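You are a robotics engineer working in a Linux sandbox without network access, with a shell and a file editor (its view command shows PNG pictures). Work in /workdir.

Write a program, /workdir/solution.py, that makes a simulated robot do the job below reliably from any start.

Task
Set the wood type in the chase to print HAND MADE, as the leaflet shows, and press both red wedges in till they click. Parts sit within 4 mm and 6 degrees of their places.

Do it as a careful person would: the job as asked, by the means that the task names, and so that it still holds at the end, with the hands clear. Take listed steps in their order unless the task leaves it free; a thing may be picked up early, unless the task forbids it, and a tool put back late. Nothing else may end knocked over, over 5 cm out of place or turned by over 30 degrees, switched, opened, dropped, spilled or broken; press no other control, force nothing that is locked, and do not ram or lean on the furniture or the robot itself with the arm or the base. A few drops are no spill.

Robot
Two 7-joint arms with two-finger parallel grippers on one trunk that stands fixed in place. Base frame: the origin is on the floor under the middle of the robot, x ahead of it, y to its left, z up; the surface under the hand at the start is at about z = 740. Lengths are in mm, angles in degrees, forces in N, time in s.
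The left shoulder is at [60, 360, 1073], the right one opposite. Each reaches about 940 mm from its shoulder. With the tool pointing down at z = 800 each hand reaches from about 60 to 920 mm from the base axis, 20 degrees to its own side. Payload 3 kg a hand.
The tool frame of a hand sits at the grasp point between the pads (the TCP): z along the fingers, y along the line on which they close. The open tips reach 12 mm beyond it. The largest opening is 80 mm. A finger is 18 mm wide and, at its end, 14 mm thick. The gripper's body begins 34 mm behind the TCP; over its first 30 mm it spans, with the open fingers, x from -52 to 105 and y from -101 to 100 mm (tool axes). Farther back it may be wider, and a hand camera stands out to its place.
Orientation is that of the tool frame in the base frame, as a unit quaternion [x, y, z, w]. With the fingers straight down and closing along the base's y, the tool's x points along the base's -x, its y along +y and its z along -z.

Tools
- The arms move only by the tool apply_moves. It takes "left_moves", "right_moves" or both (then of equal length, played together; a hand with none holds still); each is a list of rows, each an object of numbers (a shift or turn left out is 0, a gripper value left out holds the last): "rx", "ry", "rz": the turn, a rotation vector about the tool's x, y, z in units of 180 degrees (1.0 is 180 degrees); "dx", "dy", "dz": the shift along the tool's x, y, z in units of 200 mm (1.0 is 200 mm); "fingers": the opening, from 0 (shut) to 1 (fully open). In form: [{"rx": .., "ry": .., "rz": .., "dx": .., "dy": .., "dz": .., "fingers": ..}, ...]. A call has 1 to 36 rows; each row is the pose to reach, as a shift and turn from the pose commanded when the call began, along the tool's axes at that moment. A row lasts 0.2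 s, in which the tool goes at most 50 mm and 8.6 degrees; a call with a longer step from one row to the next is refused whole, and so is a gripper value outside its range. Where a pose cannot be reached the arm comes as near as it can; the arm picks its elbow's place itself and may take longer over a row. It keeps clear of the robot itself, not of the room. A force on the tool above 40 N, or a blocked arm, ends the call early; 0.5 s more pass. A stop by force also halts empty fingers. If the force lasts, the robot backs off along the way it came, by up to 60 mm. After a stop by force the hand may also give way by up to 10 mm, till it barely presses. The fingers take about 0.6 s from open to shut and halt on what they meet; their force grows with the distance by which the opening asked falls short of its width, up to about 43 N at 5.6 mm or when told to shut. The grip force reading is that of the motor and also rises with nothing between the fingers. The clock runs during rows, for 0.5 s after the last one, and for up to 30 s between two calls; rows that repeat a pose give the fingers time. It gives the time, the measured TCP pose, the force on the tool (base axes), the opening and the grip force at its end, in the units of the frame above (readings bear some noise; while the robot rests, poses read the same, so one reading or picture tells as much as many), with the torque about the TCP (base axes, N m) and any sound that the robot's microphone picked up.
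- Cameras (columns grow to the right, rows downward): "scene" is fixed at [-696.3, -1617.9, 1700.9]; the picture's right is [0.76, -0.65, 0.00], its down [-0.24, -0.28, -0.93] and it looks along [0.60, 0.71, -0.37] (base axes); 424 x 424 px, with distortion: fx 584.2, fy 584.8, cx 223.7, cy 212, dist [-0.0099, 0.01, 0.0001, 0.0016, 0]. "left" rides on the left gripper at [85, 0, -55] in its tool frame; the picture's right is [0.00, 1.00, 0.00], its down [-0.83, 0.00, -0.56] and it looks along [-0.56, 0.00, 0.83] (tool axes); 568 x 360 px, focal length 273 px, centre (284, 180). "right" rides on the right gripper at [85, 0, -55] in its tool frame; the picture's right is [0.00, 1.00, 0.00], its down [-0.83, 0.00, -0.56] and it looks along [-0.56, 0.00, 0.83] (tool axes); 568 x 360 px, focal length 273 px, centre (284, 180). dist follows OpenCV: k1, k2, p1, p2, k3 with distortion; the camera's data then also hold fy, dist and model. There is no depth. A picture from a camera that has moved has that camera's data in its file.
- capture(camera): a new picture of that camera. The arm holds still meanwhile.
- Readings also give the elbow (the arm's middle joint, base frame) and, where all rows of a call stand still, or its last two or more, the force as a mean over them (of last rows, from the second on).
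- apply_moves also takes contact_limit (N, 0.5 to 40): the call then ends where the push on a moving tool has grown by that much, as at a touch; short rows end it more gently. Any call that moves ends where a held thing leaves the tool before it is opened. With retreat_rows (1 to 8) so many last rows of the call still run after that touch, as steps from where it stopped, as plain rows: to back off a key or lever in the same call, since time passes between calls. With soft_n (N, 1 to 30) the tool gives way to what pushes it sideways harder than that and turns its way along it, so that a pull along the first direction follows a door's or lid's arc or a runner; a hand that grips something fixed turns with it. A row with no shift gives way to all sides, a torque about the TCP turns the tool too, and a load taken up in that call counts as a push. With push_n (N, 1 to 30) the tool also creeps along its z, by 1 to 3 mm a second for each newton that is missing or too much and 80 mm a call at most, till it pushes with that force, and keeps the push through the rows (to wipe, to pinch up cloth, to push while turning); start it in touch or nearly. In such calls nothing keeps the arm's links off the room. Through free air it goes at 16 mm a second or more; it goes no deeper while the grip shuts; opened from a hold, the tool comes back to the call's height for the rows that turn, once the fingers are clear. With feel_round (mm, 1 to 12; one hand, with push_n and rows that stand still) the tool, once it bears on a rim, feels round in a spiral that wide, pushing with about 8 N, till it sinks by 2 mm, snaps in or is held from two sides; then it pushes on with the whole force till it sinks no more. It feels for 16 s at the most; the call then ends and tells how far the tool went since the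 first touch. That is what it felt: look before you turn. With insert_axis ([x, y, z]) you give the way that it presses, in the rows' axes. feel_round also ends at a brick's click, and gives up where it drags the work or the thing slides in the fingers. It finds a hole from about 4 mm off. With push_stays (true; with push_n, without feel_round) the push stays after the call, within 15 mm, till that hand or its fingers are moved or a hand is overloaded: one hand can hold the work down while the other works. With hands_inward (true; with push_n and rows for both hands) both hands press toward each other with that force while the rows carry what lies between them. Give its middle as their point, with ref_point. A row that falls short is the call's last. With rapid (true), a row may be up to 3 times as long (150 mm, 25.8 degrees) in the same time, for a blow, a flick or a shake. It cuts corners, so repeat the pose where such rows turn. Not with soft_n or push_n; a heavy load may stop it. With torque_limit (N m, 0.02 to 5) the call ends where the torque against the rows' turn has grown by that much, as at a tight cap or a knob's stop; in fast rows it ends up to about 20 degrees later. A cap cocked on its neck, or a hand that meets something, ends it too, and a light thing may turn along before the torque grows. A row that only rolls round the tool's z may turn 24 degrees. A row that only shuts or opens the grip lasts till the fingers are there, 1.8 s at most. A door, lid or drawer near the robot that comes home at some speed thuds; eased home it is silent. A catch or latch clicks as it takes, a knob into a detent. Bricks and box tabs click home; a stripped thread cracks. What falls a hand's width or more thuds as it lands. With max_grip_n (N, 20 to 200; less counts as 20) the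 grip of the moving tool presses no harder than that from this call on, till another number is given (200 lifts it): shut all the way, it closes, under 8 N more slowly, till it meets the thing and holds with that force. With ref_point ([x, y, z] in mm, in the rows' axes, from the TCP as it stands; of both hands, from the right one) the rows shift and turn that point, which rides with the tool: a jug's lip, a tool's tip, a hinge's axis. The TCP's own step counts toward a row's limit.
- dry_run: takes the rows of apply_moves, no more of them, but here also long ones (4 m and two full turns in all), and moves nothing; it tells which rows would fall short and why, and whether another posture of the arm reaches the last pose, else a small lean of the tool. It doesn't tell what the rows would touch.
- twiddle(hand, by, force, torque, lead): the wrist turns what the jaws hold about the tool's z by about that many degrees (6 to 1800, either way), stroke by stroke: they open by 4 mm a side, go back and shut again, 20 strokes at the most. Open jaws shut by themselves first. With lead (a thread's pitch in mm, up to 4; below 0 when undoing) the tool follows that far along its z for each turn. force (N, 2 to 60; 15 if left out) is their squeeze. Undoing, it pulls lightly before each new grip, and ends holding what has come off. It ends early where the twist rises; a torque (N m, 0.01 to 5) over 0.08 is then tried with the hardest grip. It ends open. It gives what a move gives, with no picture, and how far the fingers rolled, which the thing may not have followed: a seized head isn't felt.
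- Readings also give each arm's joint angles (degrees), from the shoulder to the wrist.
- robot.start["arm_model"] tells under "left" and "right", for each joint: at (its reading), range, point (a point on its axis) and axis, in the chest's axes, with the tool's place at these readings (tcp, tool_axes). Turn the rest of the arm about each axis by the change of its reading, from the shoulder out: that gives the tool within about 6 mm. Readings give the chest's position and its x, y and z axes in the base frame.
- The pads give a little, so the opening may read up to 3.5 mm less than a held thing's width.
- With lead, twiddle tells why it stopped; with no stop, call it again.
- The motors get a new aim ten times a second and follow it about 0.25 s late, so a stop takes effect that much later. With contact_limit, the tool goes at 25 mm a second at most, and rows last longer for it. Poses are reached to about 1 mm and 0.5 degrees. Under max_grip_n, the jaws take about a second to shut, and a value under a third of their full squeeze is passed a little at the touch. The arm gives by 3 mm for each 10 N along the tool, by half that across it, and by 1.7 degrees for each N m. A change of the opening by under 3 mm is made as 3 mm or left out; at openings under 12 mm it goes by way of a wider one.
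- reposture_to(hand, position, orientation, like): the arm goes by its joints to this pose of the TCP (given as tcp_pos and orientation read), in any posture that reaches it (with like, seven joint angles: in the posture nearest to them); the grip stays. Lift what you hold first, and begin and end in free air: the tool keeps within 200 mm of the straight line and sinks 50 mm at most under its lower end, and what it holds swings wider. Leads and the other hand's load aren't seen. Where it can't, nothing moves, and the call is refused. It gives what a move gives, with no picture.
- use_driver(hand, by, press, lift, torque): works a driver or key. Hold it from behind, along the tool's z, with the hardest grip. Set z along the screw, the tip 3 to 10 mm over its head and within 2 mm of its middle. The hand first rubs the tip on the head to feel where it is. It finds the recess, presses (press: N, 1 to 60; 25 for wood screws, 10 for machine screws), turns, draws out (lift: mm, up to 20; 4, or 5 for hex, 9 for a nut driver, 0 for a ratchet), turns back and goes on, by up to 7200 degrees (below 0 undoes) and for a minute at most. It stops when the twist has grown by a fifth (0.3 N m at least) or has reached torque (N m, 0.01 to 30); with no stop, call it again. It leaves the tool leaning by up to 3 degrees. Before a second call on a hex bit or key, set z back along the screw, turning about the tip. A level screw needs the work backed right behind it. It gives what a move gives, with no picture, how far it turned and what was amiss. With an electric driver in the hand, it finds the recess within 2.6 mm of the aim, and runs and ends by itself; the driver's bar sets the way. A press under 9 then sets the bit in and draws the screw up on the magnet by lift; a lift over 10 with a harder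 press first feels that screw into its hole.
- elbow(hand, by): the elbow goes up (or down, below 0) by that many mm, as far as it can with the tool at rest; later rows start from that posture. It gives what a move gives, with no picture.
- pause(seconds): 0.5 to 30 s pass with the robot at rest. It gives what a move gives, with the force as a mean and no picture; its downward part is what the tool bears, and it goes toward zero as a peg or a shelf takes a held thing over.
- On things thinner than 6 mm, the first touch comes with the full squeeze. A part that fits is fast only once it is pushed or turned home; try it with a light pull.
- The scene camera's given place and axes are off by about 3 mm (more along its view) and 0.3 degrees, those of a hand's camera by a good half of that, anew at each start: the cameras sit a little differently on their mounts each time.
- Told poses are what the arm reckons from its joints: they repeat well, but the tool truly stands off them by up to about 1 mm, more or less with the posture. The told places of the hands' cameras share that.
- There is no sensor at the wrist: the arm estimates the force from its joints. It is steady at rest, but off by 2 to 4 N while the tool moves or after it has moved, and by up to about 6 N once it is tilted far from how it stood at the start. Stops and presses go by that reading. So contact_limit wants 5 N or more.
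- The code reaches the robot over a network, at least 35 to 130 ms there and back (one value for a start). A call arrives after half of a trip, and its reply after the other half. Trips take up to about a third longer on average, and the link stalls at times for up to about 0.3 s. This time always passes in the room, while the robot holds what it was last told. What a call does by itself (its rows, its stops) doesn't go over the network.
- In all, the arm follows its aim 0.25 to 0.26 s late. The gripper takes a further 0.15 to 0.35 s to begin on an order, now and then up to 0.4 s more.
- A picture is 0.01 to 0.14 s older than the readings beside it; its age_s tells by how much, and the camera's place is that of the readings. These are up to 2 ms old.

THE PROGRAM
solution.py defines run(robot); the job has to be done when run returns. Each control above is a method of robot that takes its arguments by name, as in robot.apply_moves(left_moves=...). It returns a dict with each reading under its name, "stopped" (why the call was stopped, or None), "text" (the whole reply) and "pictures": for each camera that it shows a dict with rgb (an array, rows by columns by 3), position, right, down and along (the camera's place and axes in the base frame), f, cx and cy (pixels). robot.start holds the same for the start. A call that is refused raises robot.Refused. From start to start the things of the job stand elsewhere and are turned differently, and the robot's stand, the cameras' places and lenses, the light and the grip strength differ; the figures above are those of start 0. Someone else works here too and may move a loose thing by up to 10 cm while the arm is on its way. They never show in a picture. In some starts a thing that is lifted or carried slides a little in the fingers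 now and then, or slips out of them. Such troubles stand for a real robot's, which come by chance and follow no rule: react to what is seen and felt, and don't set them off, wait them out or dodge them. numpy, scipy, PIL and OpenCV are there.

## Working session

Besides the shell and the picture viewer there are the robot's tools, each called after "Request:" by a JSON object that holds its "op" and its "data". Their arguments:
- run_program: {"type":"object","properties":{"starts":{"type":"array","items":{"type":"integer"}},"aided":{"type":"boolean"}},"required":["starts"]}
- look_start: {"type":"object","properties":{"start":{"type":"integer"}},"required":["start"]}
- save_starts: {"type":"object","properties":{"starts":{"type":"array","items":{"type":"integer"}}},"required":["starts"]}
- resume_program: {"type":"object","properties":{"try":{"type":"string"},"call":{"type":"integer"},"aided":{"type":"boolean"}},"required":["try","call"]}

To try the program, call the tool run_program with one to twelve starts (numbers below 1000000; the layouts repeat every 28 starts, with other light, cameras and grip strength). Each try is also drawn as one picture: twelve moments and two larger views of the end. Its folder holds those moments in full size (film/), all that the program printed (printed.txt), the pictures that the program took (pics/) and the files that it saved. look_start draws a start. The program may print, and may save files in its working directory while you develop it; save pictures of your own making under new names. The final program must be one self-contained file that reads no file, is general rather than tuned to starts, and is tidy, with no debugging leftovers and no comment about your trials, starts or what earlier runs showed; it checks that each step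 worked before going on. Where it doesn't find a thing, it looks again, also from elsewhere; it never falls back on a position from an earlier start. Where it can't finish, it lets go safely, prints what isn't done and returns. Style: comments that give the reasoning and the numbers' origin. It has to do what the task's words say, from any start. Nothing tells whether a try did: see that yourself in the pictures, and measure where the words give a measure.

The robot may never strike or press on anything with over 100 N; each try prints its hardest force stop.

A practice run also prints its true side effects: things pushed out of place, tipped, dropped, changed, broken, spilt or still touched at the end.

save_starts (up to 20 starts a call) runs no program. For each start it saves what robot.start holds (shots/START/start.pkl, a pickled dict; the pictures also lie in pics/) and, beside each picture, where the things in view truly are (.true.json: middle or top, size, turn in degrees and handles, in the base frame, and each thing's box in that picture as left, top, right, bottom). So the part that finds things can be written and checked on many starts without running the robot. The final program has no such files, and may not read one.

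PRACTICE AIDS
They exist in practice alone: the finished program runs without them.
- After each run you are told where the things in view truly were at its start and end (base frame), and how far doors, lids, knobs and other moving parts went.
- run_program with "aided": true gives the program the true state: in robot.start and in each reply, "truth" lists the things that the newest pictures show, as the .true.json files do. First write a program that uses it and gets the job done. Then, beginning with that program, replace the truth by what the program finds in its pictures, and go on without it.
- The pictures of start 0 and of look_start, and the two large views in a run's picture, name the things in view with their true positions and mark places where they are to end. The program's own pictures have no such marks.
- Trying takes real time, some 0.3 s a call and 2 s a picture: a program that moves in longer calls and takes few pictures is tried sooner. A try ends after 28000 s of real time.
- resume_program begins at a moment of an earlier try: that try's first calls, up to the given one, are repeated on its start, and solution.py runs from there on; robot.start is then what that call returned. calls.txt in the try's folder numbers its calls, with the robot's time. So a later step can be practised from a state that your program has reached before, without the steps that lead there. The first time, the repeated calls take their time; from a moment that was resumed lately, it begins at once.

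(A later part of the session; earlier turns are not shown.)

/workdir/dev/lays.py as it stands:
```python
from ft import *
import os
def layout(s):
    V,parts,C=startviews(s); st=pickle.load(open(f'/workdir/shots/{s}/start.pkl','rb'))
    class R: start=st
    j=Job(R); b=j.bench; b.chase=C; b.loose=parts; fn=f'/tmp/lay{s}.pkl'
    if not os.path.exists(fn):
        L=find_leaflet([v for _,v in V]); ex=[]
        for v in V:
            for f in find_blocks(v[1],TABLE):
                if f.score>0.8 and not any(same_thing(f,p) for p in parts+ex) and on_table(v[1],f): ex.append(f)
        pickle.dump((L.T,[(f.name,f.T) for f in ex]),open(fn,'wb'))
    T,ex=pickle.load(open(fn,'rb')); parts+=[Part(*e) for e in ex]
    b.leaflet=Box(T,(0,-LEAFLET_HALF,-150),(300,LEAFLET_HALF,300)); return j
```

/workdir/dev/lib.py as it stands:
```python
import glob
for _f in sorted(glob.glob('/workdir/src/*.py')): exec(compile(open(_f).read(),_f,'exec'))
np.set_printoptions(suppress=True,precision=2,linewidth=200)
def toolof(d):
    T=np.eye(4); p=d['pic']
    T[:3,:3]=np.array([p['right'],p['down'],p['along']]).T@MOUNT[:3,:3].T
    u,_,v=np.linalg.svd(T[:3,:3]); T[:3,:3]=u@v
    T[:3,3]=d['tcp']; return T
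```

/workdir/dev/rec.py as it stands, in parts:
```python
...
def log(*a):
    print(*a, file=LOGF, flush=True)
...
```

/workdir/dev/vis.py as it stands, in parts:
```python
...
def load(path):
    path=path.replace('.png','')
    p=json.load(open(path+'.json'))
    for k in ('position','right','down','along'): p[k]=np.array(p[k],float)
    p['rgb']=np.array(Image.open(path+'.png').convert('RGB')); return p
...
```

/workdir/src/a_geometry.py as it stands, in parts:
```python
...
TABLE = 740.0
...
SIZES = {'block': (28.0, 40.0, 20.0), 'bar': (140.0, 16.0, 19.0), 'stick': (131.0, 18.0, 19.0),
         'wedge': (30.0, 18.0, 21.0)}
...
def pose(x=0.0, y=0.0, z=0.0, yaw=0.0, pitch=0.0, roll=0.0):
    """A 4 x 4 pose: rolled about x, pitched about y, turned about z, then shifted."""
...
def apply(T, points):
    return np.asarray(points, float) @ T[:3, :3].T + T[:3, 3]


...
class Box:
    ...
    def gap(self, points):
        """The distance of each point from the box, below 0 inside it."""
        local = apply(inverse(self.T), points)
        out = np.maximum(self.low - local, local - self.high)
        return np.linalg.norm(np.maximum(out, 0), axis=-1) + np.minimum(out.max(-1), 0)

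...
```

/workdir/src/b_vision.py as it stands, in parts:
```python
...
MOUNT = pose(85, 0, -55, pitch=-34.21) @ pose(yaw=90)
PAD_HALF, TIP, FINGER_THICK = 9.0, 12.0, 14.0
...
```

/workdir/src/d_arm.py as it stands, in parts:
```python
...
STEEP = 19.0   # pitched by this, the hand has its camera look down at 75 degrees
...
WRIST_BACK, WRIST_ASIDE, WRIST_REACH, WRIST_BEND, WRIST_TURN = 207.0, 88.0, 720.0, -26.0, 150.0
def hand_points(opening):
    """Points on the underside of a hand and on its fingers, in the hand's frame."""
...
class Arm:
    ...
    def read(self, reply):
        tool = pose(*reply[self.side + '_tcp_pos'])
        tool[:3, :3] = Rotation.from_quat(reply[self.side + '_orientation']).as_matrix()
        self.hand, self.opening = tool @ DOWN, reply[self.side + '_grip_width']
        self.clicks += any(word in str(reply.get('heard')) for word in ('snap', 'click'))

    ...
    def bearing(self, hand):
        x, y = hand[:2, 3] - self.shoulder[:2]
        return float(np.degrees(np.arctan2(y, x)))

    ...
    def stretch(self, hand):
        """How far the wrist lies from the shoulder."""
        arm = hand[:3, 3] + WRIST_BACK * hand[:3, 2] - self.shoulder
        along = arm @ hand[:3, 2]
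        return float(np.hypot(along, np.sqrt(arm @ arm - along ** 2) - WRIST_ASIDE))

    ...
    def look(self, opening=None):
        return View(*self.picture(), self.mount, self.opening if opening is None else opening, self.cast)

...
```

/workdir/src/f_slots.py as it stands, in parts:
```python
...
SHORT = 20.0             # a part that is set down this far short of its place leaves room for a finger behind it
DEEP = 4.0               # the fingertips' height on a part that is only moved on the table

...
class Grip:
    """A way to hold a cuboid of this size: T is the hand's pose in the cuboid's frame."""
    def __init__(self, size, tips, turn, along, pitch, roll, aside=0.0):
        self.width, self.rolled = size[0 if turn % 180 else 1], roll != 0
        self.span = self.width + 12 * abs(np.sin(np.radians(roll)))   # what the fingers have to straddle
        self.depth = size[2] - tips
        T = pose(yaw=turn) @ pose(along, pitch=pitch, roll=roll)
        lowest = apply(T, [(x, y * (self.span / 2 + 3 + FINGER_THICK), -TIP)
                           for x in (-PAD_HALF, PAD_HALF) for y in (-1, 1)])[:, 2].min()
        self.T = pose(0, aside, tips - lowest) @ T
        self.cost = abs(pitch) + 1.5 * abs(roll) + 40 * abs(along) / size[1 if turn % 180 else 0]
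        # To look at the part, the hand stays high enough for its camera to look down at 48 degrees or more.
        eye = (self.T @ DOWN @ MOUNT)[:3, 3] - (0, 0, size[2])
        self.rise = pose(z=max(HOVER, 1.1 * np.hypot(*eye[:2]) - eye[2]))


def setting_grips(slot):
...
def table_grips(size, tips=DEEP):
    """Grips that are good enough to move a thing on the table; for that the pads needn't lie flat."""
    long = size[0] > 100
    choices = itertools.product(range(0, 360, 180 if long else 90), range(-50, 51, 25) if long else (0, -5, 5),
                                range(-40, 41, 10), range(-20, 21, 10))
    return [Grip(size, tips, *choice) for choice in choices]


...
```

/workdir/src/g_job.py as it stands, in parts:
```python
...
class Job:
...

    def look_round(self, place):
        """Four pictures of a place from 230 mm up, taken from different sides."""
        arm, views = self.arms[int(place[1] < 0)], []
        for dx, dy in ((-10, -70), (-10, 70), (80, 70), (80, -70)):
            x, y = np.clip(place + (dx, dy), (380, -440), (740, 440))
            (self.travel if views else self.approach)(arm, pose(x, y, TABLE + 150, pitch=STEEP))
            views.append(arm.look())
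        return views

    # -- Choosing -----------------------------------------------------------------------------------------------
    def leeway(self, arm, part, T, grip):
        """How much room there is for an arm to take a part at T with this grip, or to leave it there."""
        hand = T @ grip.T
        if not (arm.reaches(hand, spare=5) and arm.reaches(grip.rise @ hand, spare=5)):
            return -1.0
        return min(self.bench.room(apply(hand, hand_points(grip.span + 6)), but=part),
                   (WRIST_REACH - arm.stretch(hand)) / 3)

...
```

Request:
{"op": "run_program", "data": {"starts": [0,4,6,12], "aided": true}}

```text
start 0: the program ran to its end; ended at 446 s after 297 calls; force stops 0; side effects: none; picture: runs/015_start0/film.png
truly, at the start (base frame, mm): iron chase middle [589.0, -19.0, 747.0], turned -94.0 degrees; letter a block middle [421.0, -34.0, 752.0], turned -63.0 degrees; letter n block middle [658.0, 213.0, 752.0], turned 98.0 degrees; letter d block middle [771.0, -185.0, 752.0], turned 94.0 degrees; leaf block middle [713.0, 91.0, 752.0], turned 170.0 degrees; leaf block middle [432.0, -203.0, 752.0], turned -156.0 degrees; letter m block middle [713.0, -302.0, 752.0], turned 81.0 degrees; letter a block middle [544.0, 154.0, 752.0], turned 155.0 degrees; letter d block middle [771.0, 27.0, 752.0], turned 156.0 degrees; letter e block middle [735.0, 228.0, 752.0], turned -137.0 degrees; spacing bar middle [492.0, 423.0, 749.0], turned -17.0 degrees; spacing bar middle [624.0, 343.0, 749.0], turned 16.0 degrees; side stick middle [631.0, -209.0, 749.0], turned -171.0 degrees; locking wedge middle [780.0, -248.0, 750.0], turned -60.0 degrees; locking wedge middle [489.0, -235.0, 750.0],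 turned -162.0 degrees; letter t block middle [625.0, 165.0, 752.0], turned -88.0 degrees
truly, at the end (base frame, mm): iron chase middle [588.0, -20.0, 747.0], turned -93.0 degrees; letter h block middle [631.0, -70.0, 757.0], turned 87.0 degrees; letter a block middle [633.0, -42.0, 757.0], turned -93.0 degrees; letter n block middle [635.0, -14.0, 757.0], turned 87.0 degrees; letter d block middle [581.0, 17.0, 757.0], turned -93.0 degrees; leaf block middle [638.0, 42.0, 757.0], turned -93.0 degrees; leaf block middle [575.0, -67.0, 757.0], turned -93.0 degrees; letter m block middle [577.0, -39.0, 757.0], turned -93.0 degrees; letter a block middle [579.0, -11.0, 757.0], turned -93.0 degrees; letter d block middle [637.0, 14.0, 757.0], turned -93.0 degrees; letter e block middle [582.0, 45.0, 757.0], turned -93.0 degrees; spacing bar middle [550.0, -9.0, 754.0], turned -93.0 degrees; spacing bar middle [607.0, -13.0, 754.0], turned -93.0 degrees; side stick middle [584.0, -91.0, 754.0], turned 177.0 degrees; locking wedge middle [530.0, -47.0, 756.0], turned -93.0 degrees; locking wedge middle [535.0, 33.0, 756.0], turned -94.0 degrees

start 4: the program ran to its end; ended at 256 s after 164 calls; force stops 0; side effects: none; picture: runs/015_start4/film.png
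truly, at the start (base frame, mm): iron chase middle [511.0, 44.0, 747.0], turned 139.0 degrees; letter h block middle [616.0, 293.0, 752.0], turned 53.0 degrees; letter a block middle [808.0, -178.0, 752.0], turned -2.0 degrees; letter n block middle [729.0, 258.0, 752.0], turned -165.0 degrees; letter d block middle [825.0, -44.0, 752.0], turned 159.0 degrees; leaf block middle [785.0, 390.0, 752.0], turned 29.0 degrees; leaf block middle [730.0, -55.0, 752.0], turned -92.0 degrees; letter m block middle [764.0, -380.0, 752.0], turned -93.0 degrees; letter a block middle [589.0, 390.0, 752.0], turned 158.0 degrees; letter d block middle [698.0, -111.0, 752.0], turned -37.0 degrees; letter e block middle [791.0, 245.0, 752.0], turned 167.0 degrees; spacing bar middle [871.0, 305.0, 749.0], turned -8.0 degrees; spacing bar middle [768.0, 34.0, 749.0], turned -15.0 degrees; side stick middle [850.0, -295.0, 749.0], turned -93.0 degrees; locking wedge middle [720.0, -241.0, 750.0], turned 128.0 degrees; locking wedge middle [697.0, -331.0, 750.0], turned 179.0 degrees
truly, at the end (base frame, mm): iron chase middle [511.0, 44.0, 747.0], turned 139.0 degrees; letter h block middle [447.0, 43.0, 757.0], turned -41.0 degrees; letter a block middle [808.0, -178.0, 752.0], turned -2.0 degrees; letter n block middle [488.0, 6.0, 757.0], turned 139.0 degrees; letter d block middle [825.0, -44.0, 752.0], turned 159.0 degrees; leaf block middle [699.0, 16.0, 752.0], turned -99.0 degrees; letter m block middle [764.0, -380.0, 752.0], turned -93.0 degrees; letter a block middle [467.0, 24.0, 757.0], turned 139.0 degrees; letter d block middle [509.0, -13.0, 757.0], turned 139.0 degrees; letter e block middle [791.0, 245.0, 752.0], turned 167.0 degrees; spacing bar middle [871.0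, 305.0, 749.0], turned -8.0 degrees; spacing bar middle [768.0, 34.0, 749.0], turned -15.0 degrees; side stick middle [458.0, 91.0, 754.0], turned 49.0 degrees; locking wedge middle [720.0, -241.0, 750.0], turned 128.0 degrees; locking wedge middle [697.0, -331.0, 750.0], turned 179.0 degrees; letter l block middle [645.0, -301.0, 752.0], turned -93.0 degrees
, line 1302, in fill
    raise Trouble(reason)
<run_path>.Trouble: out of reach

start 6: the program ran to its end; ended at 540 s after 348 calls; force stops 0; side effects: none; picture: runs/015_start6/film.png
truly, at the start (base frame, mm): iron chase middle [621.0, -54.0, 747.0], turned -89.0 degrees; letter h block middle [492.0, 93.0, 752.0], turned -72.0 degrees; letter a block middle [660.0, -420.0, 752.0], turned -117.0 degrees; letter n block middle [576.0, 169.0, 752.0], turned 96.0 degrees; letter d block middle [748.0, -424.0, 752.0], turned -116.0 degrees; leaf block middle [621.0, 299.0, 752.0], turned -119.0 degrees; leaf block middle [598.0, -254.0, 752.0], turned 146.0 degrees; letter m block middle [747.0, -330.0, 752.0], turned 177.0 degrees; letter a block middle [834.0, 341.0, 752.0], turned -96.0 degrees; letter d block middle [521.0, -330.0, 752.0], turned 158.0 degrees; letter e block middle [471.0, -10.0, 752.0], turned -150.0 degrees; spacing bar middle [903.0, 232.0, 749.0], turned 76.0 degrees; spacing bar middle [790.0, 154.0, 749.0], turned 115.0 degrees; side stick middle [791.0, -210.0, 749.0], turned 101.0 degrees; locking wedge middle [743.0, 40.0, 750.0], turned -66.0 degrees; locking wedge middle [675.0, -301.0, 750.0], turned -63.0 degrees
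truly, at the end (base frame, mm): iron chase middle [621.0, -55.0, 747.0], turned -88.0 degrees; letter h block middle [669.0, -101.0, 757.0], turned -88.0 degrees; letter a block middle [668.0, -73.0, 757.0], turned -88.0 degrees; letter n block middle [667.0, -45.0, 757.0], turned 92.0 degrees; letter d block middle [610.0, -19.0, 757.0], turned -88.0 degrees; leaf block middle [613.0, -102.0, 757.0], turned -88.0 degrees; leaf block middle [666.0, 11.0, 757.0], turned -88.0 degrees; letter m block middle [612.0, -74.0, 757.0], turned -88.0 degrees; letter a block middle [611.0, -47.0, 757.0], turned -88.0 degrees; letter d block middle [666.0, -17.0, 757.0], turned -88.0 degrees; letter e block middle [610.0, 10.0, 757.0], turned -88.0 degrees; spacing bar middle [583.0, -47.0, 754.0], turned 92.0 degrees; spacing bar middle [639.0, -46.0, 754.0], turned 92.0 degrees; side stick middle [623.0, -126.0, 754.0], turned -178.0 degrees; locking wedge middle [563.0, -7.0, 756.0], turned -86.0 degrees; locking wedge middle [566.0, -87.0, 756.0], turned -89.0 degrees

start 12: the program ran to its end; ended at 646 s after 409 calls; force stops 0; side effects: none; picture: runs/015_start12/film.png
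truly, at the start (base frame, mm): iron chase middle [550.0, -68.0, 747.0], turned 65.0 degrees; letter h block middle [607.0, 169.0, 752.0], turned 47.0 degrees; letter a block middle [482.0, -296.0, 752.0], turned 174.0 degrees; letter n block middle [682.0, 169.0, 752.0], turned 173.0 degrees; letter d block middle [665.0, -327.0, 752.0], turned 177.0 degrees; leaf block middle [744.0, 168.0, 752.0], turned -21.0 degrees; leaf block middle [598.0, -259.0, 752.0], turned 178.0 degrees; letter m block middle [706.0, -151.0, 752.0], turned -122.0 degrees; letter a block middle [917.0, 185.0, 752.0], turned 85.0 degrees; letter d block middle [768.0, -378.0, 752.0], turned -153.0 degrees; letter e block middle [525.0, 147.0, 752.0], turned 76.0 degrees; spacing bar middle [776.0, 25.0, 749.0], turned 51.0 degrees; spacing bar middle [813.0, 277.0, 749.0], turned 167.0 degrees; side stick middle [630.0, -429.0, 749.0], turned -172.0 degrees; locking wedge middle [849.0, -317.0, 750.0], turned 8.0 degrees; locking wedge middle [777.0, -132.0, 750.0], turned 2.0 degrees
truly, at the end (base frame, mm): iron chase middle [549.0, -67.0, 747.0], turned 65.0 degrees; letter h block middle [528.0, -6.0, 757.0], turned 65.0 degrees; letter a block middle [516.0, -31.0, 757.0], turned 65.0 degrees; letter n block middle [504.0, -56.0, 757.0], turned 65.0 degrees; letter d block middle [492.0, -82.0, 757.0], turned 65.0 degrees; leaf block middle [579.0, -29.0, 757.0], turned 65.0 degrees; leaf block middle [480.0, -107.0, 757.0], turned 65.0 degrees; letter m block middle [567.0, -55.0, 757.0], turned 65.0 degrees; letter a block middle [555.0, -80.0, 757.0], turned 65.0 degrees; letter d block middle [543.0, -105.0, 757.0], turned 65.0 degrees; letter e block middle [531.0,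 -131.0, 757.0], turned 65.0 degrees; spacing bar middle [529.0, -68.0, 754.0], turned 65.0 degrees; spacing bar middle [580.0, -92.0, 754.0], turned 65.0 degrees; side stick middle [579.0, -3.0, 754.0], turned -25.0 degrees; locking wedge middle [614.0, -64.0, 756.0], turned 63.0 degrees; locking wedge middle [580.0, -136.0, 756.0], turned 65.0 degrees
```

```bash
cd /workdir && cat > dev/sum.sh <<'EOF'
#!/bin/bash
# sum.sh NNN : troubles and doubtful checks in a batch
for d in /workdir/runs/$1_*; do echo "--- $(basename $d)"; grep -hE "TROUBLE|bar height|pressed|Error|stray|not done" $d/log.txt | cut -c1-150 | uniq -c | head -${2:-14}; awk '/^hold/ && $0 ~ /\] 0\.[0-6]/' $d/log.txt | cut -c1-120; done
EOF
chmod +x dev/sum.sh; dev/sum.sh 015; grep -h "^shows" runs/015*/log.txt | awk '{print $2,$4}' | sort | awk '{a[$1]=a[$1]" "$2} END{for(k in a) print k,a[k]}'; tail -62 runs/015_start4/log.txt | head -44 | cut -c1-210
```

```text
--- 015_start0
      1 bar height 0.19391043635562255
      2 pressed True
--- 015_start12
      1 TROUBLE A it is no longer where it was
      1 TROUBLE A stopped in row 5 (left hand): the force on the tool changed by as much as was asked; the commanded pose now lies on the row's line, as far a
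      1 TROUBLE A it is not to be seen
      1 bar height 0.1889732376956772
      2 pressed True
--- 015_start4
      1 TROUBLE leaf it is no longer where it was
     11 TROUBLE leaf out of reach
--- 015_start6
      1 TROUBLE D it is no longer where it was
      1 TROUBLE leaf stopped in row 5 (left hand): the held thing left the tool; the commanded pose is now the measured one
      1 TROUBLE M stopped in row 2 (right hand): the held thing left the tool; the commanded pose is now the measured one
      1 bar height 0.05110008393796761
      2 pressed True
wedge  1.00 1.00 1.00 1.00 1.00 1.00
N  0.87 0.88 0.89 0.90
A  0.91 0.91 0.92 0.93 0.93 0.93 0.94
D  0.87 0.88 0.89 0.90 0.92 0.93 0.94
E  0.87 0.90 0.91
H  0.74 0.79 0.82 0.87
leaf  0.89 0.90 0.93 0.96 0.96 0.96
stick  1.00 1.00 1.00 1.00
bar  1.00 1.00 1.00 1.00 1.00 1.00
M  0.87 0.90 0.93
   #123 t197 r n5 [549.8, -186.6, 890.6] F [1.5, 0.1, -0.9] w 80.0 j [26, 12, -6, 134, 2, 34, 18]  
   #124 t198 r swing [512.4, -103.7, 890.3] j [38, 12, -8, 133, 3, 35, 28] 
TROUBLE leaf out of reach
   #125 t199 r swing [550.2, -186.4, 890.2] j [27, 12, -7, 133, 3, 35, 17] 
   #126 t201 r n6 [719.5, -126.8, 889.2] F [0.3, -1.0, -0.7] w 80.0 j [20, 52, -4, 64, 9, 83, 15]  
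   #127 pic [511.0, 44.0] 139.0 h 48,43,17 y0; n -8,44,17 y0; a 20,44,17 y0; d -36,44,17 y0; stick 71,-1,14 y-90
   #128 t204 r n5 [550.4, -185.7, 889.9] F [-0.1, -0.3, -0.2] w 80.0 j [26, 12, -6, 133, 3, 35, 18]  
   #129 t206 r swing [512.8, -103.0, 889.6] j [38, 12, -8, 133, 3, 35, 27] 
TROUBLE leaf out of reach
   #130 t207 r swing [550.2, -185.8, 890.1] j [27, 12, -7, 133, 3, 35, 17] 
   #131 t208 r n6 [719.4, -125.2, 890.0] F [-0.6, 2.0, -0.8] w 80.0 j [20, 51, -4, 65, 8, 82, 15]  
   #132 pic [511.0, 44.0] 139.0 h 48,43,17 y0; n -8,44,17 y0; a 20,44,17 y0; d -36,44,17 y0; stick 71,-1,14 y-90
   #133 t211 r n5 [551.3, -185.4, 890.1] F [0.6, 0.8, -1.3] w 80.0 j [26, 12, -6, 133, 3, 35, 18]  
   #134 t213 r swing [512.8, -104.6, 889.8] j [37, 12, -8, 134, 3, 35, 27] 
TROUBLE leaf out of reach
   #135 t214 r swing [549.9, -185.3, 889.8] j [27, 12, -7, 134, 3, 35, 18] 
   #136 t217 r n6 [720.2, -126.2, 889.6] F [-0.3, 1.1, -0.1] w 80.0 j [20, 52, -4, 64, 8, 82, 15]  
   #137 pic [511.0, 44.0] 139.0 h 48,43,17 y0; n -8,44,17 y0; a 20,44,17 y0; d -36,44,17 y0; stick 71,-1,14 y-90
   #138 t220 r n5 [550.6, -186.0, 889.7] F [0.1, 0.2, -1.6] w 80.0 j [26, 12, -6, 133, 2, 35, 18]  
   #139 t221 r swing [512.9, -103.8, 889.7] j [37, 12, -7, 134, 3, 35, 28] 
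TROUBLE leaf out of reach
   #140 t222 r swing [550.2, -186.8, 889.8] j [26, 12, -7, 134, 3, 35, 17] 
   #141 t224 r n6 [719.9, -126.7, 889.9] F [0.3, 1.8, -1.7] w 80.0 j [20, 52, -3, 64, 8, 82, 15]  
   #142 pic [511.0, 44.0] 139.0 h 48,43,17 y0; n -8,44,17 y0; a 20,44,17 y0; d -36,44,17 y0; stick 71,-1,14 y-90
   #143 t226 r n5 [550.1, -186.1, 889.7] F [0.9, -0.3, -0.9] w 80.0 j [26, 12, -6, 134, 2, 34, 18]  
   #144 t227 r swing [511.9, -103.9, 890.2] j [38, 12, -8, 134, 3, 35, 28] 
TROUBLE leaf out of reach
   #145 t228 r swing [550.2, -186.5, 890.1] j [27, 12, -7, 134, 3, 35, 18] 
   #146 t230 r n6 [720.2, -126.1, 889.6] F [-0.2, 0.8, -0.1] w 80.0 j [20, 52, -4, 64, 8, 83, 15]  
   #147 pic [511.0, 44.0] 139.0 h 48,43,17 y0; n -8,44,17 y0; a 20,44,17 y0; d -36,44,17 y0; stick 71,-1,14 y-90
   #148 t232 r n5 [549.8, -186.6, 890.5] F [-0.1, -0.2, -1.6] w 80.0 j [26, 12, -6, 134, 2, 35, 18]  
   #149 t233 r swing [512.8, -103.9, 889.6] j [38, 12, -8, 134, 3, 35, 27] 
TROUBLE leaf out of reach
   #150 t235 r swing [549.6, -185.5, 890.3] j [27, 12, -7, 134, 3, 35, 18] 
   #151 t237 r n6 [720.5, -125.5, 889.0] F [-0.6, 0.9, -2.0] w 80.0 j [20, 52, -4, 64, 9, 83, 15]  
   #152 pic [511.0, 44.0] 139.0 h 48,43,17 y0; n -8,44,17 y0; a 20,44,17 y0; d -36,44,17 y0; stick 71,-1,14 y-90
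   #153 t238 r n5 [549.6, -185.4, 890.4] F [0.5, 0.7, -1.1] w 80.0 j [26, 12, -6, 134, 2, 34, 18]  
   #154 t240 r swing [512.5, -103.7, 890.2] j [38, 12, -8, 133, 3, 35, 28] 
TROUBLE leaf out of reach
   #155 t242 r swing [550.0, -185.7, 889.5] j [27, 12, -7, 133, 2, 35, 18] 
   #156 t245 r n6 [719.6, -125.9, 889.7] F [0.9, 0.8, 0.1] w 80.0 j [20, 52, -4, 64, 8, 83, 15]  
   #157 pic [511.0, 44.0] 139.0 h 48,43,17 y0; n -8,44,17 y0; a 20,44,17 y0; d -36,44,17 y0; stick 71,-1,14 y-90
   #158 t247 r n5 [549.8, -186.1, 889.6] F [1.1, 0.9, 0.0] w 80.0 j [26, 12, -6, 133, 2, 35, 18]  
   #159 t248 r swing [512.6, -103.0, 889.2] j [38, 12, -8, 133, 3, 35, 28] 
```

```bash
cd /workdir && grep -n -B7 -A3 "TROUBLE" runs/015_start12/log.txt | cut -c1-200 | sed 's/pic .*/pic/' | head -50; grep -n "^seek\|^== A\|^chase" runs/015_start12/log.txt | cut -c1-250
```

```text
61-shows H H 0.79 [0.47 1.33] 0
62-== A right [ 483.66 -296.43] cost 0 None
63-   #53 t88 l n2 [471.5, 41.0, 849.8] F [0.0, 2.3, -0.9] w 45.3 j [53, 18, -15, 134, 9, 29, 96]  
64-   #54 t92 l swing [339.8, 439.9, 1099.4] j [-15, -50, -1, 157, 0, 73, -16] 
65-   #55 t96 r swing [483.3, -296.1, 849.9] j [-4, 6, 12, 151, -4, 23, -163] 
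66-   #56 t98 r n2 [483.5, -296.2, 818.1] F [1.1, 0.2, 0.8] w 80.0 j [-7, 12, 14, 150, -10, 18, -159]  
67-   #57 pic
68:TROUBLE A it is no longer where it was
69-   #58 t99 r n1 [483.6, -297.0, 849.8] F [0.9, -0.6, -0.9] w 80.0 j [-9, 6, 16, 151, -5, 23, -162]  
70-   #59 t104 r swing [473.3, -366.8, 889.6] j [-8, -3, 7, 154, 1, 29, -2] 
71-   #60 t105 r n4 [473.2, -366.6, 890.1] F [-0.3, 0.4, 0.3] w 80.0 j [-8, 5, 7, 140, -1, 54, 0]  
--
259-   #213 t335 r n2 [512.3, -103.2, 850.1] F [0.3, 0.4, 1.7] w 45.3 j [8, 18, 21, 134, -13, 30, -26]  
260-   #214 t338 r swing [339.7, -440.2, 1099.8] j [-15, -50, -1, 157, -1, 73, -15] 
261-   #215 t342 l swing [569.3, 256.1, 849.4] j [-3, 18, 14, 133, -9, 30, -181] 
262-   #216 t345 l n9 [912.1, 186.7, 822.0] F [-0.1, 1.5, 2.0] w 80.0 j [-8, 74, 32, 61, -8, 13, -194]  
263-   #217 pic
264-   #218 t347 l n5 [911.5, 185.6, 791.1] F [0.2, 2.6, 1.8] w 36.6 j [-7, 78, 31, 57, -9, 12, -194]  
265-   #219 t348 l n5 [911.7, 185.7, 778.8] F [-2.6, 1.8, 2.9] w 36.6 j [-7, 81, 32, 55, -10, 11, -194] stopped in row 5 (left hand): the force on the tool changed by as much as was asked; the c 
266:TROUBLE A stopped in row 5 (left hand): the force on the tool changed by as much as was asked; the commanded pose now lies on the row's line, as far along as the tool got
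267-   #220 t350 l n3 [911.2, 186.2, 833.9] F [-0.1, 3.1, 1.6] w 36.6 j [-9, 72, 32, 63, -10, 12, -192]  
268-   #221 t352 l n8 [569.0, 258.8, 851.2] F [0.7, 1.8, 0.6] w 36.6 j [-12, 18, 22, 134, -13, 30, -178]  
269-   #222 t357 l swing [549.3, 183.5, 889.9] j [25, 12, -5, 133, 1, 35, 19] 
--
275-   #228 pic
276-   #229 t364 l n5 [740.1, 115.4, 889.3] F [-1.4, 2.1, 1.0] w 79.7 j [19, 59, -2, 51, 8, 88, 16]  
277-   #230 pic
278-seek [('T', [676.0, 115.0]), ('bar', [814.0, 277.0])]
279-seek [('T', [675.0, 116.0]), ('bar', [814.0, 277.0])]
280-seek [('T', [676.0, 116.0]), ('bar', [814.0, 277.0])]
281-seek [('T', [675.0, 115.0]), ('bar', [814.0, 277.0])]
282:TROUBLE A it is not to be seen
283-   #231 t369 l n5 [549.1, 184.3, 889.9] F [0.5, 2.9, 1.3] w 79.7 j [25, 12, -5, 134, 2, 34, 19]  
284-   #232 t372 l swing [419.8, 460.3, 999.9] j [-15, -25, -1, 156, 0, 50, -16] 
285-   #233 t373 l n4 [420.0, 459.9, 1000.1] F [-0.6, 0.4, -0.4] w 79.7 j [-16, -14, 2, 143, -4, 70, -12]  
22:chase score 2.332219890333851 [False, True, True, False, True, True, True, True]
62:== A right [ 483.66 -296.43] cost 0 None
79:seek [('L', [596.0, -351.0]), ('A', [544.0, -366.0])]
80:seek [('leaf', [600.0, -258.0])]
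81:seek [('L', [597.0, -351.0]), ('A', [545.0, -367.0]), ('leaf', [599.0, -259.0]), ('M', [707.0, -150.0])]
82:seek [('leaf', [598.0, -259.0]), ('A', [544.0, -366.0]), ('L', [596.0, -351.0]), ('D', [665.0, -326.0])]
83:== A right [ 544.09 -366.33] cost 0 None
258:== A left [917.57 186.22] cost 75 [730.  60.]
278:seek [('T', [676.0, 115.0]), ('bar', [814.0, 277.0])]
279:seek [('T', [675.0, 116.0]), ('bar', [814.0, 277.0])]
280:seek [('T', [676.0, 116.0]), ('bar', [814.0, 277.0])]
281:seek [('T', [675.0, 115.0]), ('bar', [814.0, 277.0])]
303:chase score 2.029594696234472 [False, True, True, False, True, True, True, True]
304:== A left [917.82 184.7 ] cost 70 [730.  60.]
319:== A right [730.  60.] cost 0 None
```

```bash
cd /workdir && grep -n -B4 -A1 "TROUBLE" runs/015_start6/log.txt | cut -c1-130 | sed 's/pic .*/pic/' | head -50; grep -n "^seek\|^== \(D\|leaf\|M\)" runs/015_start6/log.txt | cut -c1-200
```

```text
108-   #90 t147 l swing [340.2, 439.9, 1100.2] j [-16, -50, 0, 157, 0, 73, -16] 
109-   #91 t150 r swing [524.0, -329.6, 850.1] j [21, 11, -16, 144, 7, 25, 22] 
110-   #92 t151 r n2 [523.1, -329.6, 817.7] F [-2.6, -1.1, 0.8] w 79.9 j [19, 16, -14, 144, 11, 21, 19]  
111-   #93 pic
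112:TROUBLE D it is no longer where it was
113-   #94 t153 r n5 [513.3, -399.9, 890.5] F [-0.6, -1.2, 0.9] w 79.9 j [11, 11, -16, 132, 2, 56, -6]  
--
200-   #164 t259 l n4 [620.1, 298.0, 763.5] F [0.3, -0.9, 1.5] w 54.1 j [-4, 35, 9, 122, -12, 24, -104]  
201-   #165 t261 l n3 [620.4, 298.0, 762.8] F [0.3, -0.3, 0.9] w 39.4 j [-4, 35, 9, 122, -12, 24, -104]  
202-   #166 t262 l n2 [620.3, 298.0, 799.7] F [1.1, -0.3, 0.1] w 39.4 j [-5, 30, 10, 123, -11, 28, -105]  
203-   #167 t264 l n18 [612.7, 191.2, 798.7] F [-0.5, -0.3, 0.5] w 0.0 j [8, 31, 8, 120, -9, 29, -88] stopped in row 5 (left hand)
204:TROUBLE leaf stopped in row 5 (left hand): the held thing left the tool; the commanded pose is now the measured one
205-   #168 t265 l n3 [612.9, 191.8, 853.5] F [1.0, 0.4, -0.3] w 0.0 j [6, 24, 10, 121, -7, 35, -89]  
--
246-   #200 t316 r n5 [748.8, -329.9, 780.5] F [-1.1, -1.5, 1.2] w 54.1 j [11, 48, -10, 92, 12, 41, 0]  
247-   #201 t317 r n4 [748.8, -329.7, 763.3] F [-2.2, -0.7, 1.2] w 54.1 j [11, 50, -10, 91, 12, 40, -1]  
248-   #202 t319 r n3 [748.7, -329.8, 763.2] F [-2.1, -0.7, 1.2] w 39.4 j [11, 50, -10, 91, 12, 40, -1]  
249-   #203 t320 r n2 [749.1, -330.1, 799.5] F [-0.5, -1.0, -1.5] w 0.0 j [12, 46, -10, 92, 11, 43, 0] stopped in row 2 (right han
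250:TROUBLE M stopped in row 2 (right hand): the held thing left the tool; the commanded pose is now the measured one
251-   #204 t321 r n3 [748.4, -330.0, 854.0] F [-0.8, -2.4, 0.4] w 0.0 j [12, 40, -11, 94, 10, 47, 0]  
106:== D right [ 523.52 -329.38] cost 0 None
121:seek [('D', [445.0, -328.0]), ('L', [597.0, -351.0]), ('wedge', [678.0, -301.0])]
122:seek [('leaf', [600.0, -253.0]), ('D', [444.0, -328.0]), ('wedge', [676.0, -301.0])]
123:seek [('leaf', [600.0, -253.0]), ('L', [596.0, -351.0]), ('M', [749.0, -331.0]), ('wedge', [676.0, -301.0])]
124:seek [('leaf', [600.0, -252.0]), ('L', [597.0, -350.0]), ('M', [750.0, -330.0]), ('D', [750.0, -424.0])]
125:== D left [ 443.69 -328.21] cost 0 None
146:== leaf right [ 599.96 -252.85] cost 0 None
194:== leaf left [621.89 297.11] cost 0 None
216:seek [('leaf', [615.0, 232.0]), ('T', [675.0, 115.0]), ('wedge', [743.0, 42.0])]
217:seek [('leaf', [616.0, 231.0]), ('wedge', [746.0, 41.0])]
218:seek [('leaf', [616.0, 231.0]), ('T', [676.0, 114.0]), ('A', [833.0, 341.0]), ('wedge', [744.0, 41.0])]
219:seek [('leaf', [615.0, 231.0]), ('T', [675.0, 115.0]), ('wedge', [743.0, 41.0])]
220:== leaf left [615.41 231.06] cost 0 None
240:== M right [ 749.53 -329.86] cost 0 None
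260:seek [('D', [749.0, -424.0]), ('M', [750.0, -324.0]), ('wedge', [677.0, -300.0])]
261:seek [('D', [749.0, -423.0]), ('M', [750.0, -324.0]), ('wedge', [676.0, -301.0])]
262:seek [('D', [748.0, -424.0]), ('M', [749.0, -325.0]), ('wedge', [676.0, -301.0])]
263:seek [('D', [749.0, -424.0]), ('M', [750.0, -324.0]), ('wedge', [677.0, -300.0])]
264:== M right [ 750.3  -324.33] cost 0 None
303:== D right [ 748.94 -424.23] cost 0 None
```

```bash
cd /workdir && python3 - <<'EOF'
s=open('src/f_slots.py').read()
old=s[s.index("        self.width, self.rolled = size"):s.index("        # To look at the part, the hand stays")]
new='''        self.width, self.rolled = size[0 if turn % 180 else 1], roll != 0
        self.span = self.width + 12 * abs(np.sin(np.radians(roll)))   # what the fingers have to straddle
        T = pose(yaw=turn) @ pose(along, pitch=pitch, roll=roll) @ pose(y=-TIP * np.tan(np.radians(roll)))

        def tip_heights(apart):
            return apply(T, [[(x, y * apart, -TIP) for x in (-PAD_HALF, PAD_HALF)] for y in (-1, 1)])[..., 2].min(1)

        lift = tips - tip_heights(self.span / 2 + 3 + FINGER_THICK).min()
        self.T = pose(0, aside, lift) @ T
        self.depth = size[2] - tips   # how far down the part the lower finger reaches, and how far the higher one
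        self.bite = size[2] - lift - tip_heights(self.width / 2).max()
        self.cost = abs(pitch) + 1.5 * abs(roll) + 40 * abs(along) / size[1 if turn % 180 else 0]
'''
s=s.replace(old,new)
s=s.replace("    return [Grip(size, tips, *choice) for choice in choices]","    return [grip for grip in (Grip(size, tips, *choice) for choice in choices) if grip.bite > 3.5]")
s=s.replace("DEEP = 4.0 ","DEEP = 3.0 ")
open('src/f_slots.py','w').write(s)

s=open('src/g_job.py').read()
old=s[s.index("    def look_round("):s.index("    # -- Choosing")]
new='''    def viewpoint(self, arm, place, back, aside):
        """A pose whose camera looks at a place from 230 mm up, and from at least so far back toward the shoulder."""
        for back in range(back, 400, 20):
            pitch = min(STEEP, 26 - np.degrees(np.arctan2(back, 230)))   # keeps the fingers from hiding the place
            hand = (pose(*place, TABLE + 230, arm.bearing(pose(*place))) @ pose(-back, aside, pitch=pitch)
                    @ pose(*MOUNT[:3, 3]))
            if arm.stretch(hand) < WRIST_REACH - 20 and self.bench.leaflet.gap(apply(hand, hand_points(80))).min() > 20:
                break
        return hand

    def look_round(self, place):
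        """Four pictures of a place from different sides.  They cover 100 mm all round it."""
        arm, views = self.arms[int(place[1] < 0)], []
        for back, aside in ((100, -70), (10, -70), (10, 70), (100, 70)):
            (self.travel if views else self.approach)(arm, self.viewpoint(arm, place, back, aside))
            views.append(arm.look())
        return views

'''
s=s.replace(old,new)
open('src/g_job.py','w').write(s)
EOF
cat > dev/x6.py <<'EOF'
from lib import *
for roll,pitch in ((20,0),(-20,0),(20,40),(10,0),(0,30)):
  for size in (SIZES['block'],SIZES['bar']):
    g=Grip(np.array(size),3,90 if size[0]<100 else 0,0,pitch,roll)
    print(roll,pitch,size,'bite %.1f'%g.bite,apply(g.T,[(0,y*(g.span+6)/2,-TIP) for y in (-1,1)]).round(1).tolist())
EOF
cd dev; python3 x6.py; timeout 500 python3 plan.py 6 8 12 18 21 23 25 26 | cut -c1-200; python3 - <<'EOF'
import pickle
st,calls=pickle.load(open('/workdir/runs/015_start6/rec.pkl','rb'))
print([c for c in calls if c[0]=='capture'][8][2]['truth'][0])
EOF
```

```text
20 0 (28.0, 40.0, 20.0) bite 0.9 [[17.9, -0.0, 7.8], [-17.9, 0.0, 20.8]]
20 0 (140.0, 16.0, 19.0) bite 4.0 [[0.0, -12.3, 7.8], [0.0, 12.3, 16.7]]
-20 0 (28.0, 40.0, 20.0) bite 0.9 [[17.9, -0.0, 20.8], [-17.9, 0.0, 7.8]]
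-20 0 (140.0, 16.0, 19.0) bite 4.0 [[0.0, -12.3, 16.7], [0.0, 12.3, 7.8]]
20 40 (28.0, 40.0, 20.0) bite 4.7 [[17.9, -12.4, 12.5], [-17.9, -4.0, 22.4]]
20 40 (140.0, 16.0, 19.0) bite 6.8 [[-11.1, -12.3, 12.5], [-5.3, 12.3, 19.3]]
10 0 (28.0, 40.0, 20.0) bite 9.0 [[17.8, -0.0, 5.4], [-17.8, 0.0, 11.7]]
10 0 (140.0, 16.0, 19.0) bite 10.1 [[0.0, -11.9, 5.4], [0.0, 11.9, 9.6]]
0 30 (28.0, 40.0, 20.0) bite 17.0 [[17.0, -6.0, 7.5], [-17.0, -6.0, 7.5]]
0 30 (140.0, 16.0, 19.0) bite 16.0 [[-6.0, -11.0, 7.5], [-6.0, 11.0, 7.5]]
6 0s [621. -54.] -89 bar:l30R>l0
8 1s [633. -50.] -90 leaf:r15 leaf:l10>l0 A:r0>r0 D:r45R>l0
12 1s [550. -68.] 65 N:l0>l0 M:r0>r0 A:l75R>r0 D:r0>r0 wedge:r10>r0
18 0s [692.  48.] -89 stick:r45>r0 A:r5 N:l75R>l0
21 1s [594.  37.] -89 leaf:l25R>l0 M:r10>r0 bar:l30R>l0
23 0s [687. -27.] 89 stick:r15 M:l35R>l0 D:r0>r0 E:l5 bar:l15
25 1s [469.  26.] -81 N:l75R>l0 leaf:r5 D:r0>l0 E:r0>r0
26 0s [693.  14.] 156 stick:l55R>l0
{'name': 'iron chase', 'centre': [621.0, -54.0, 747.0], 'size': [190.0, 162.0, 15.0], 'yaw': -89.0, 'tilt': 0, 'foot_top_z': [740.0, 755.0]}
```

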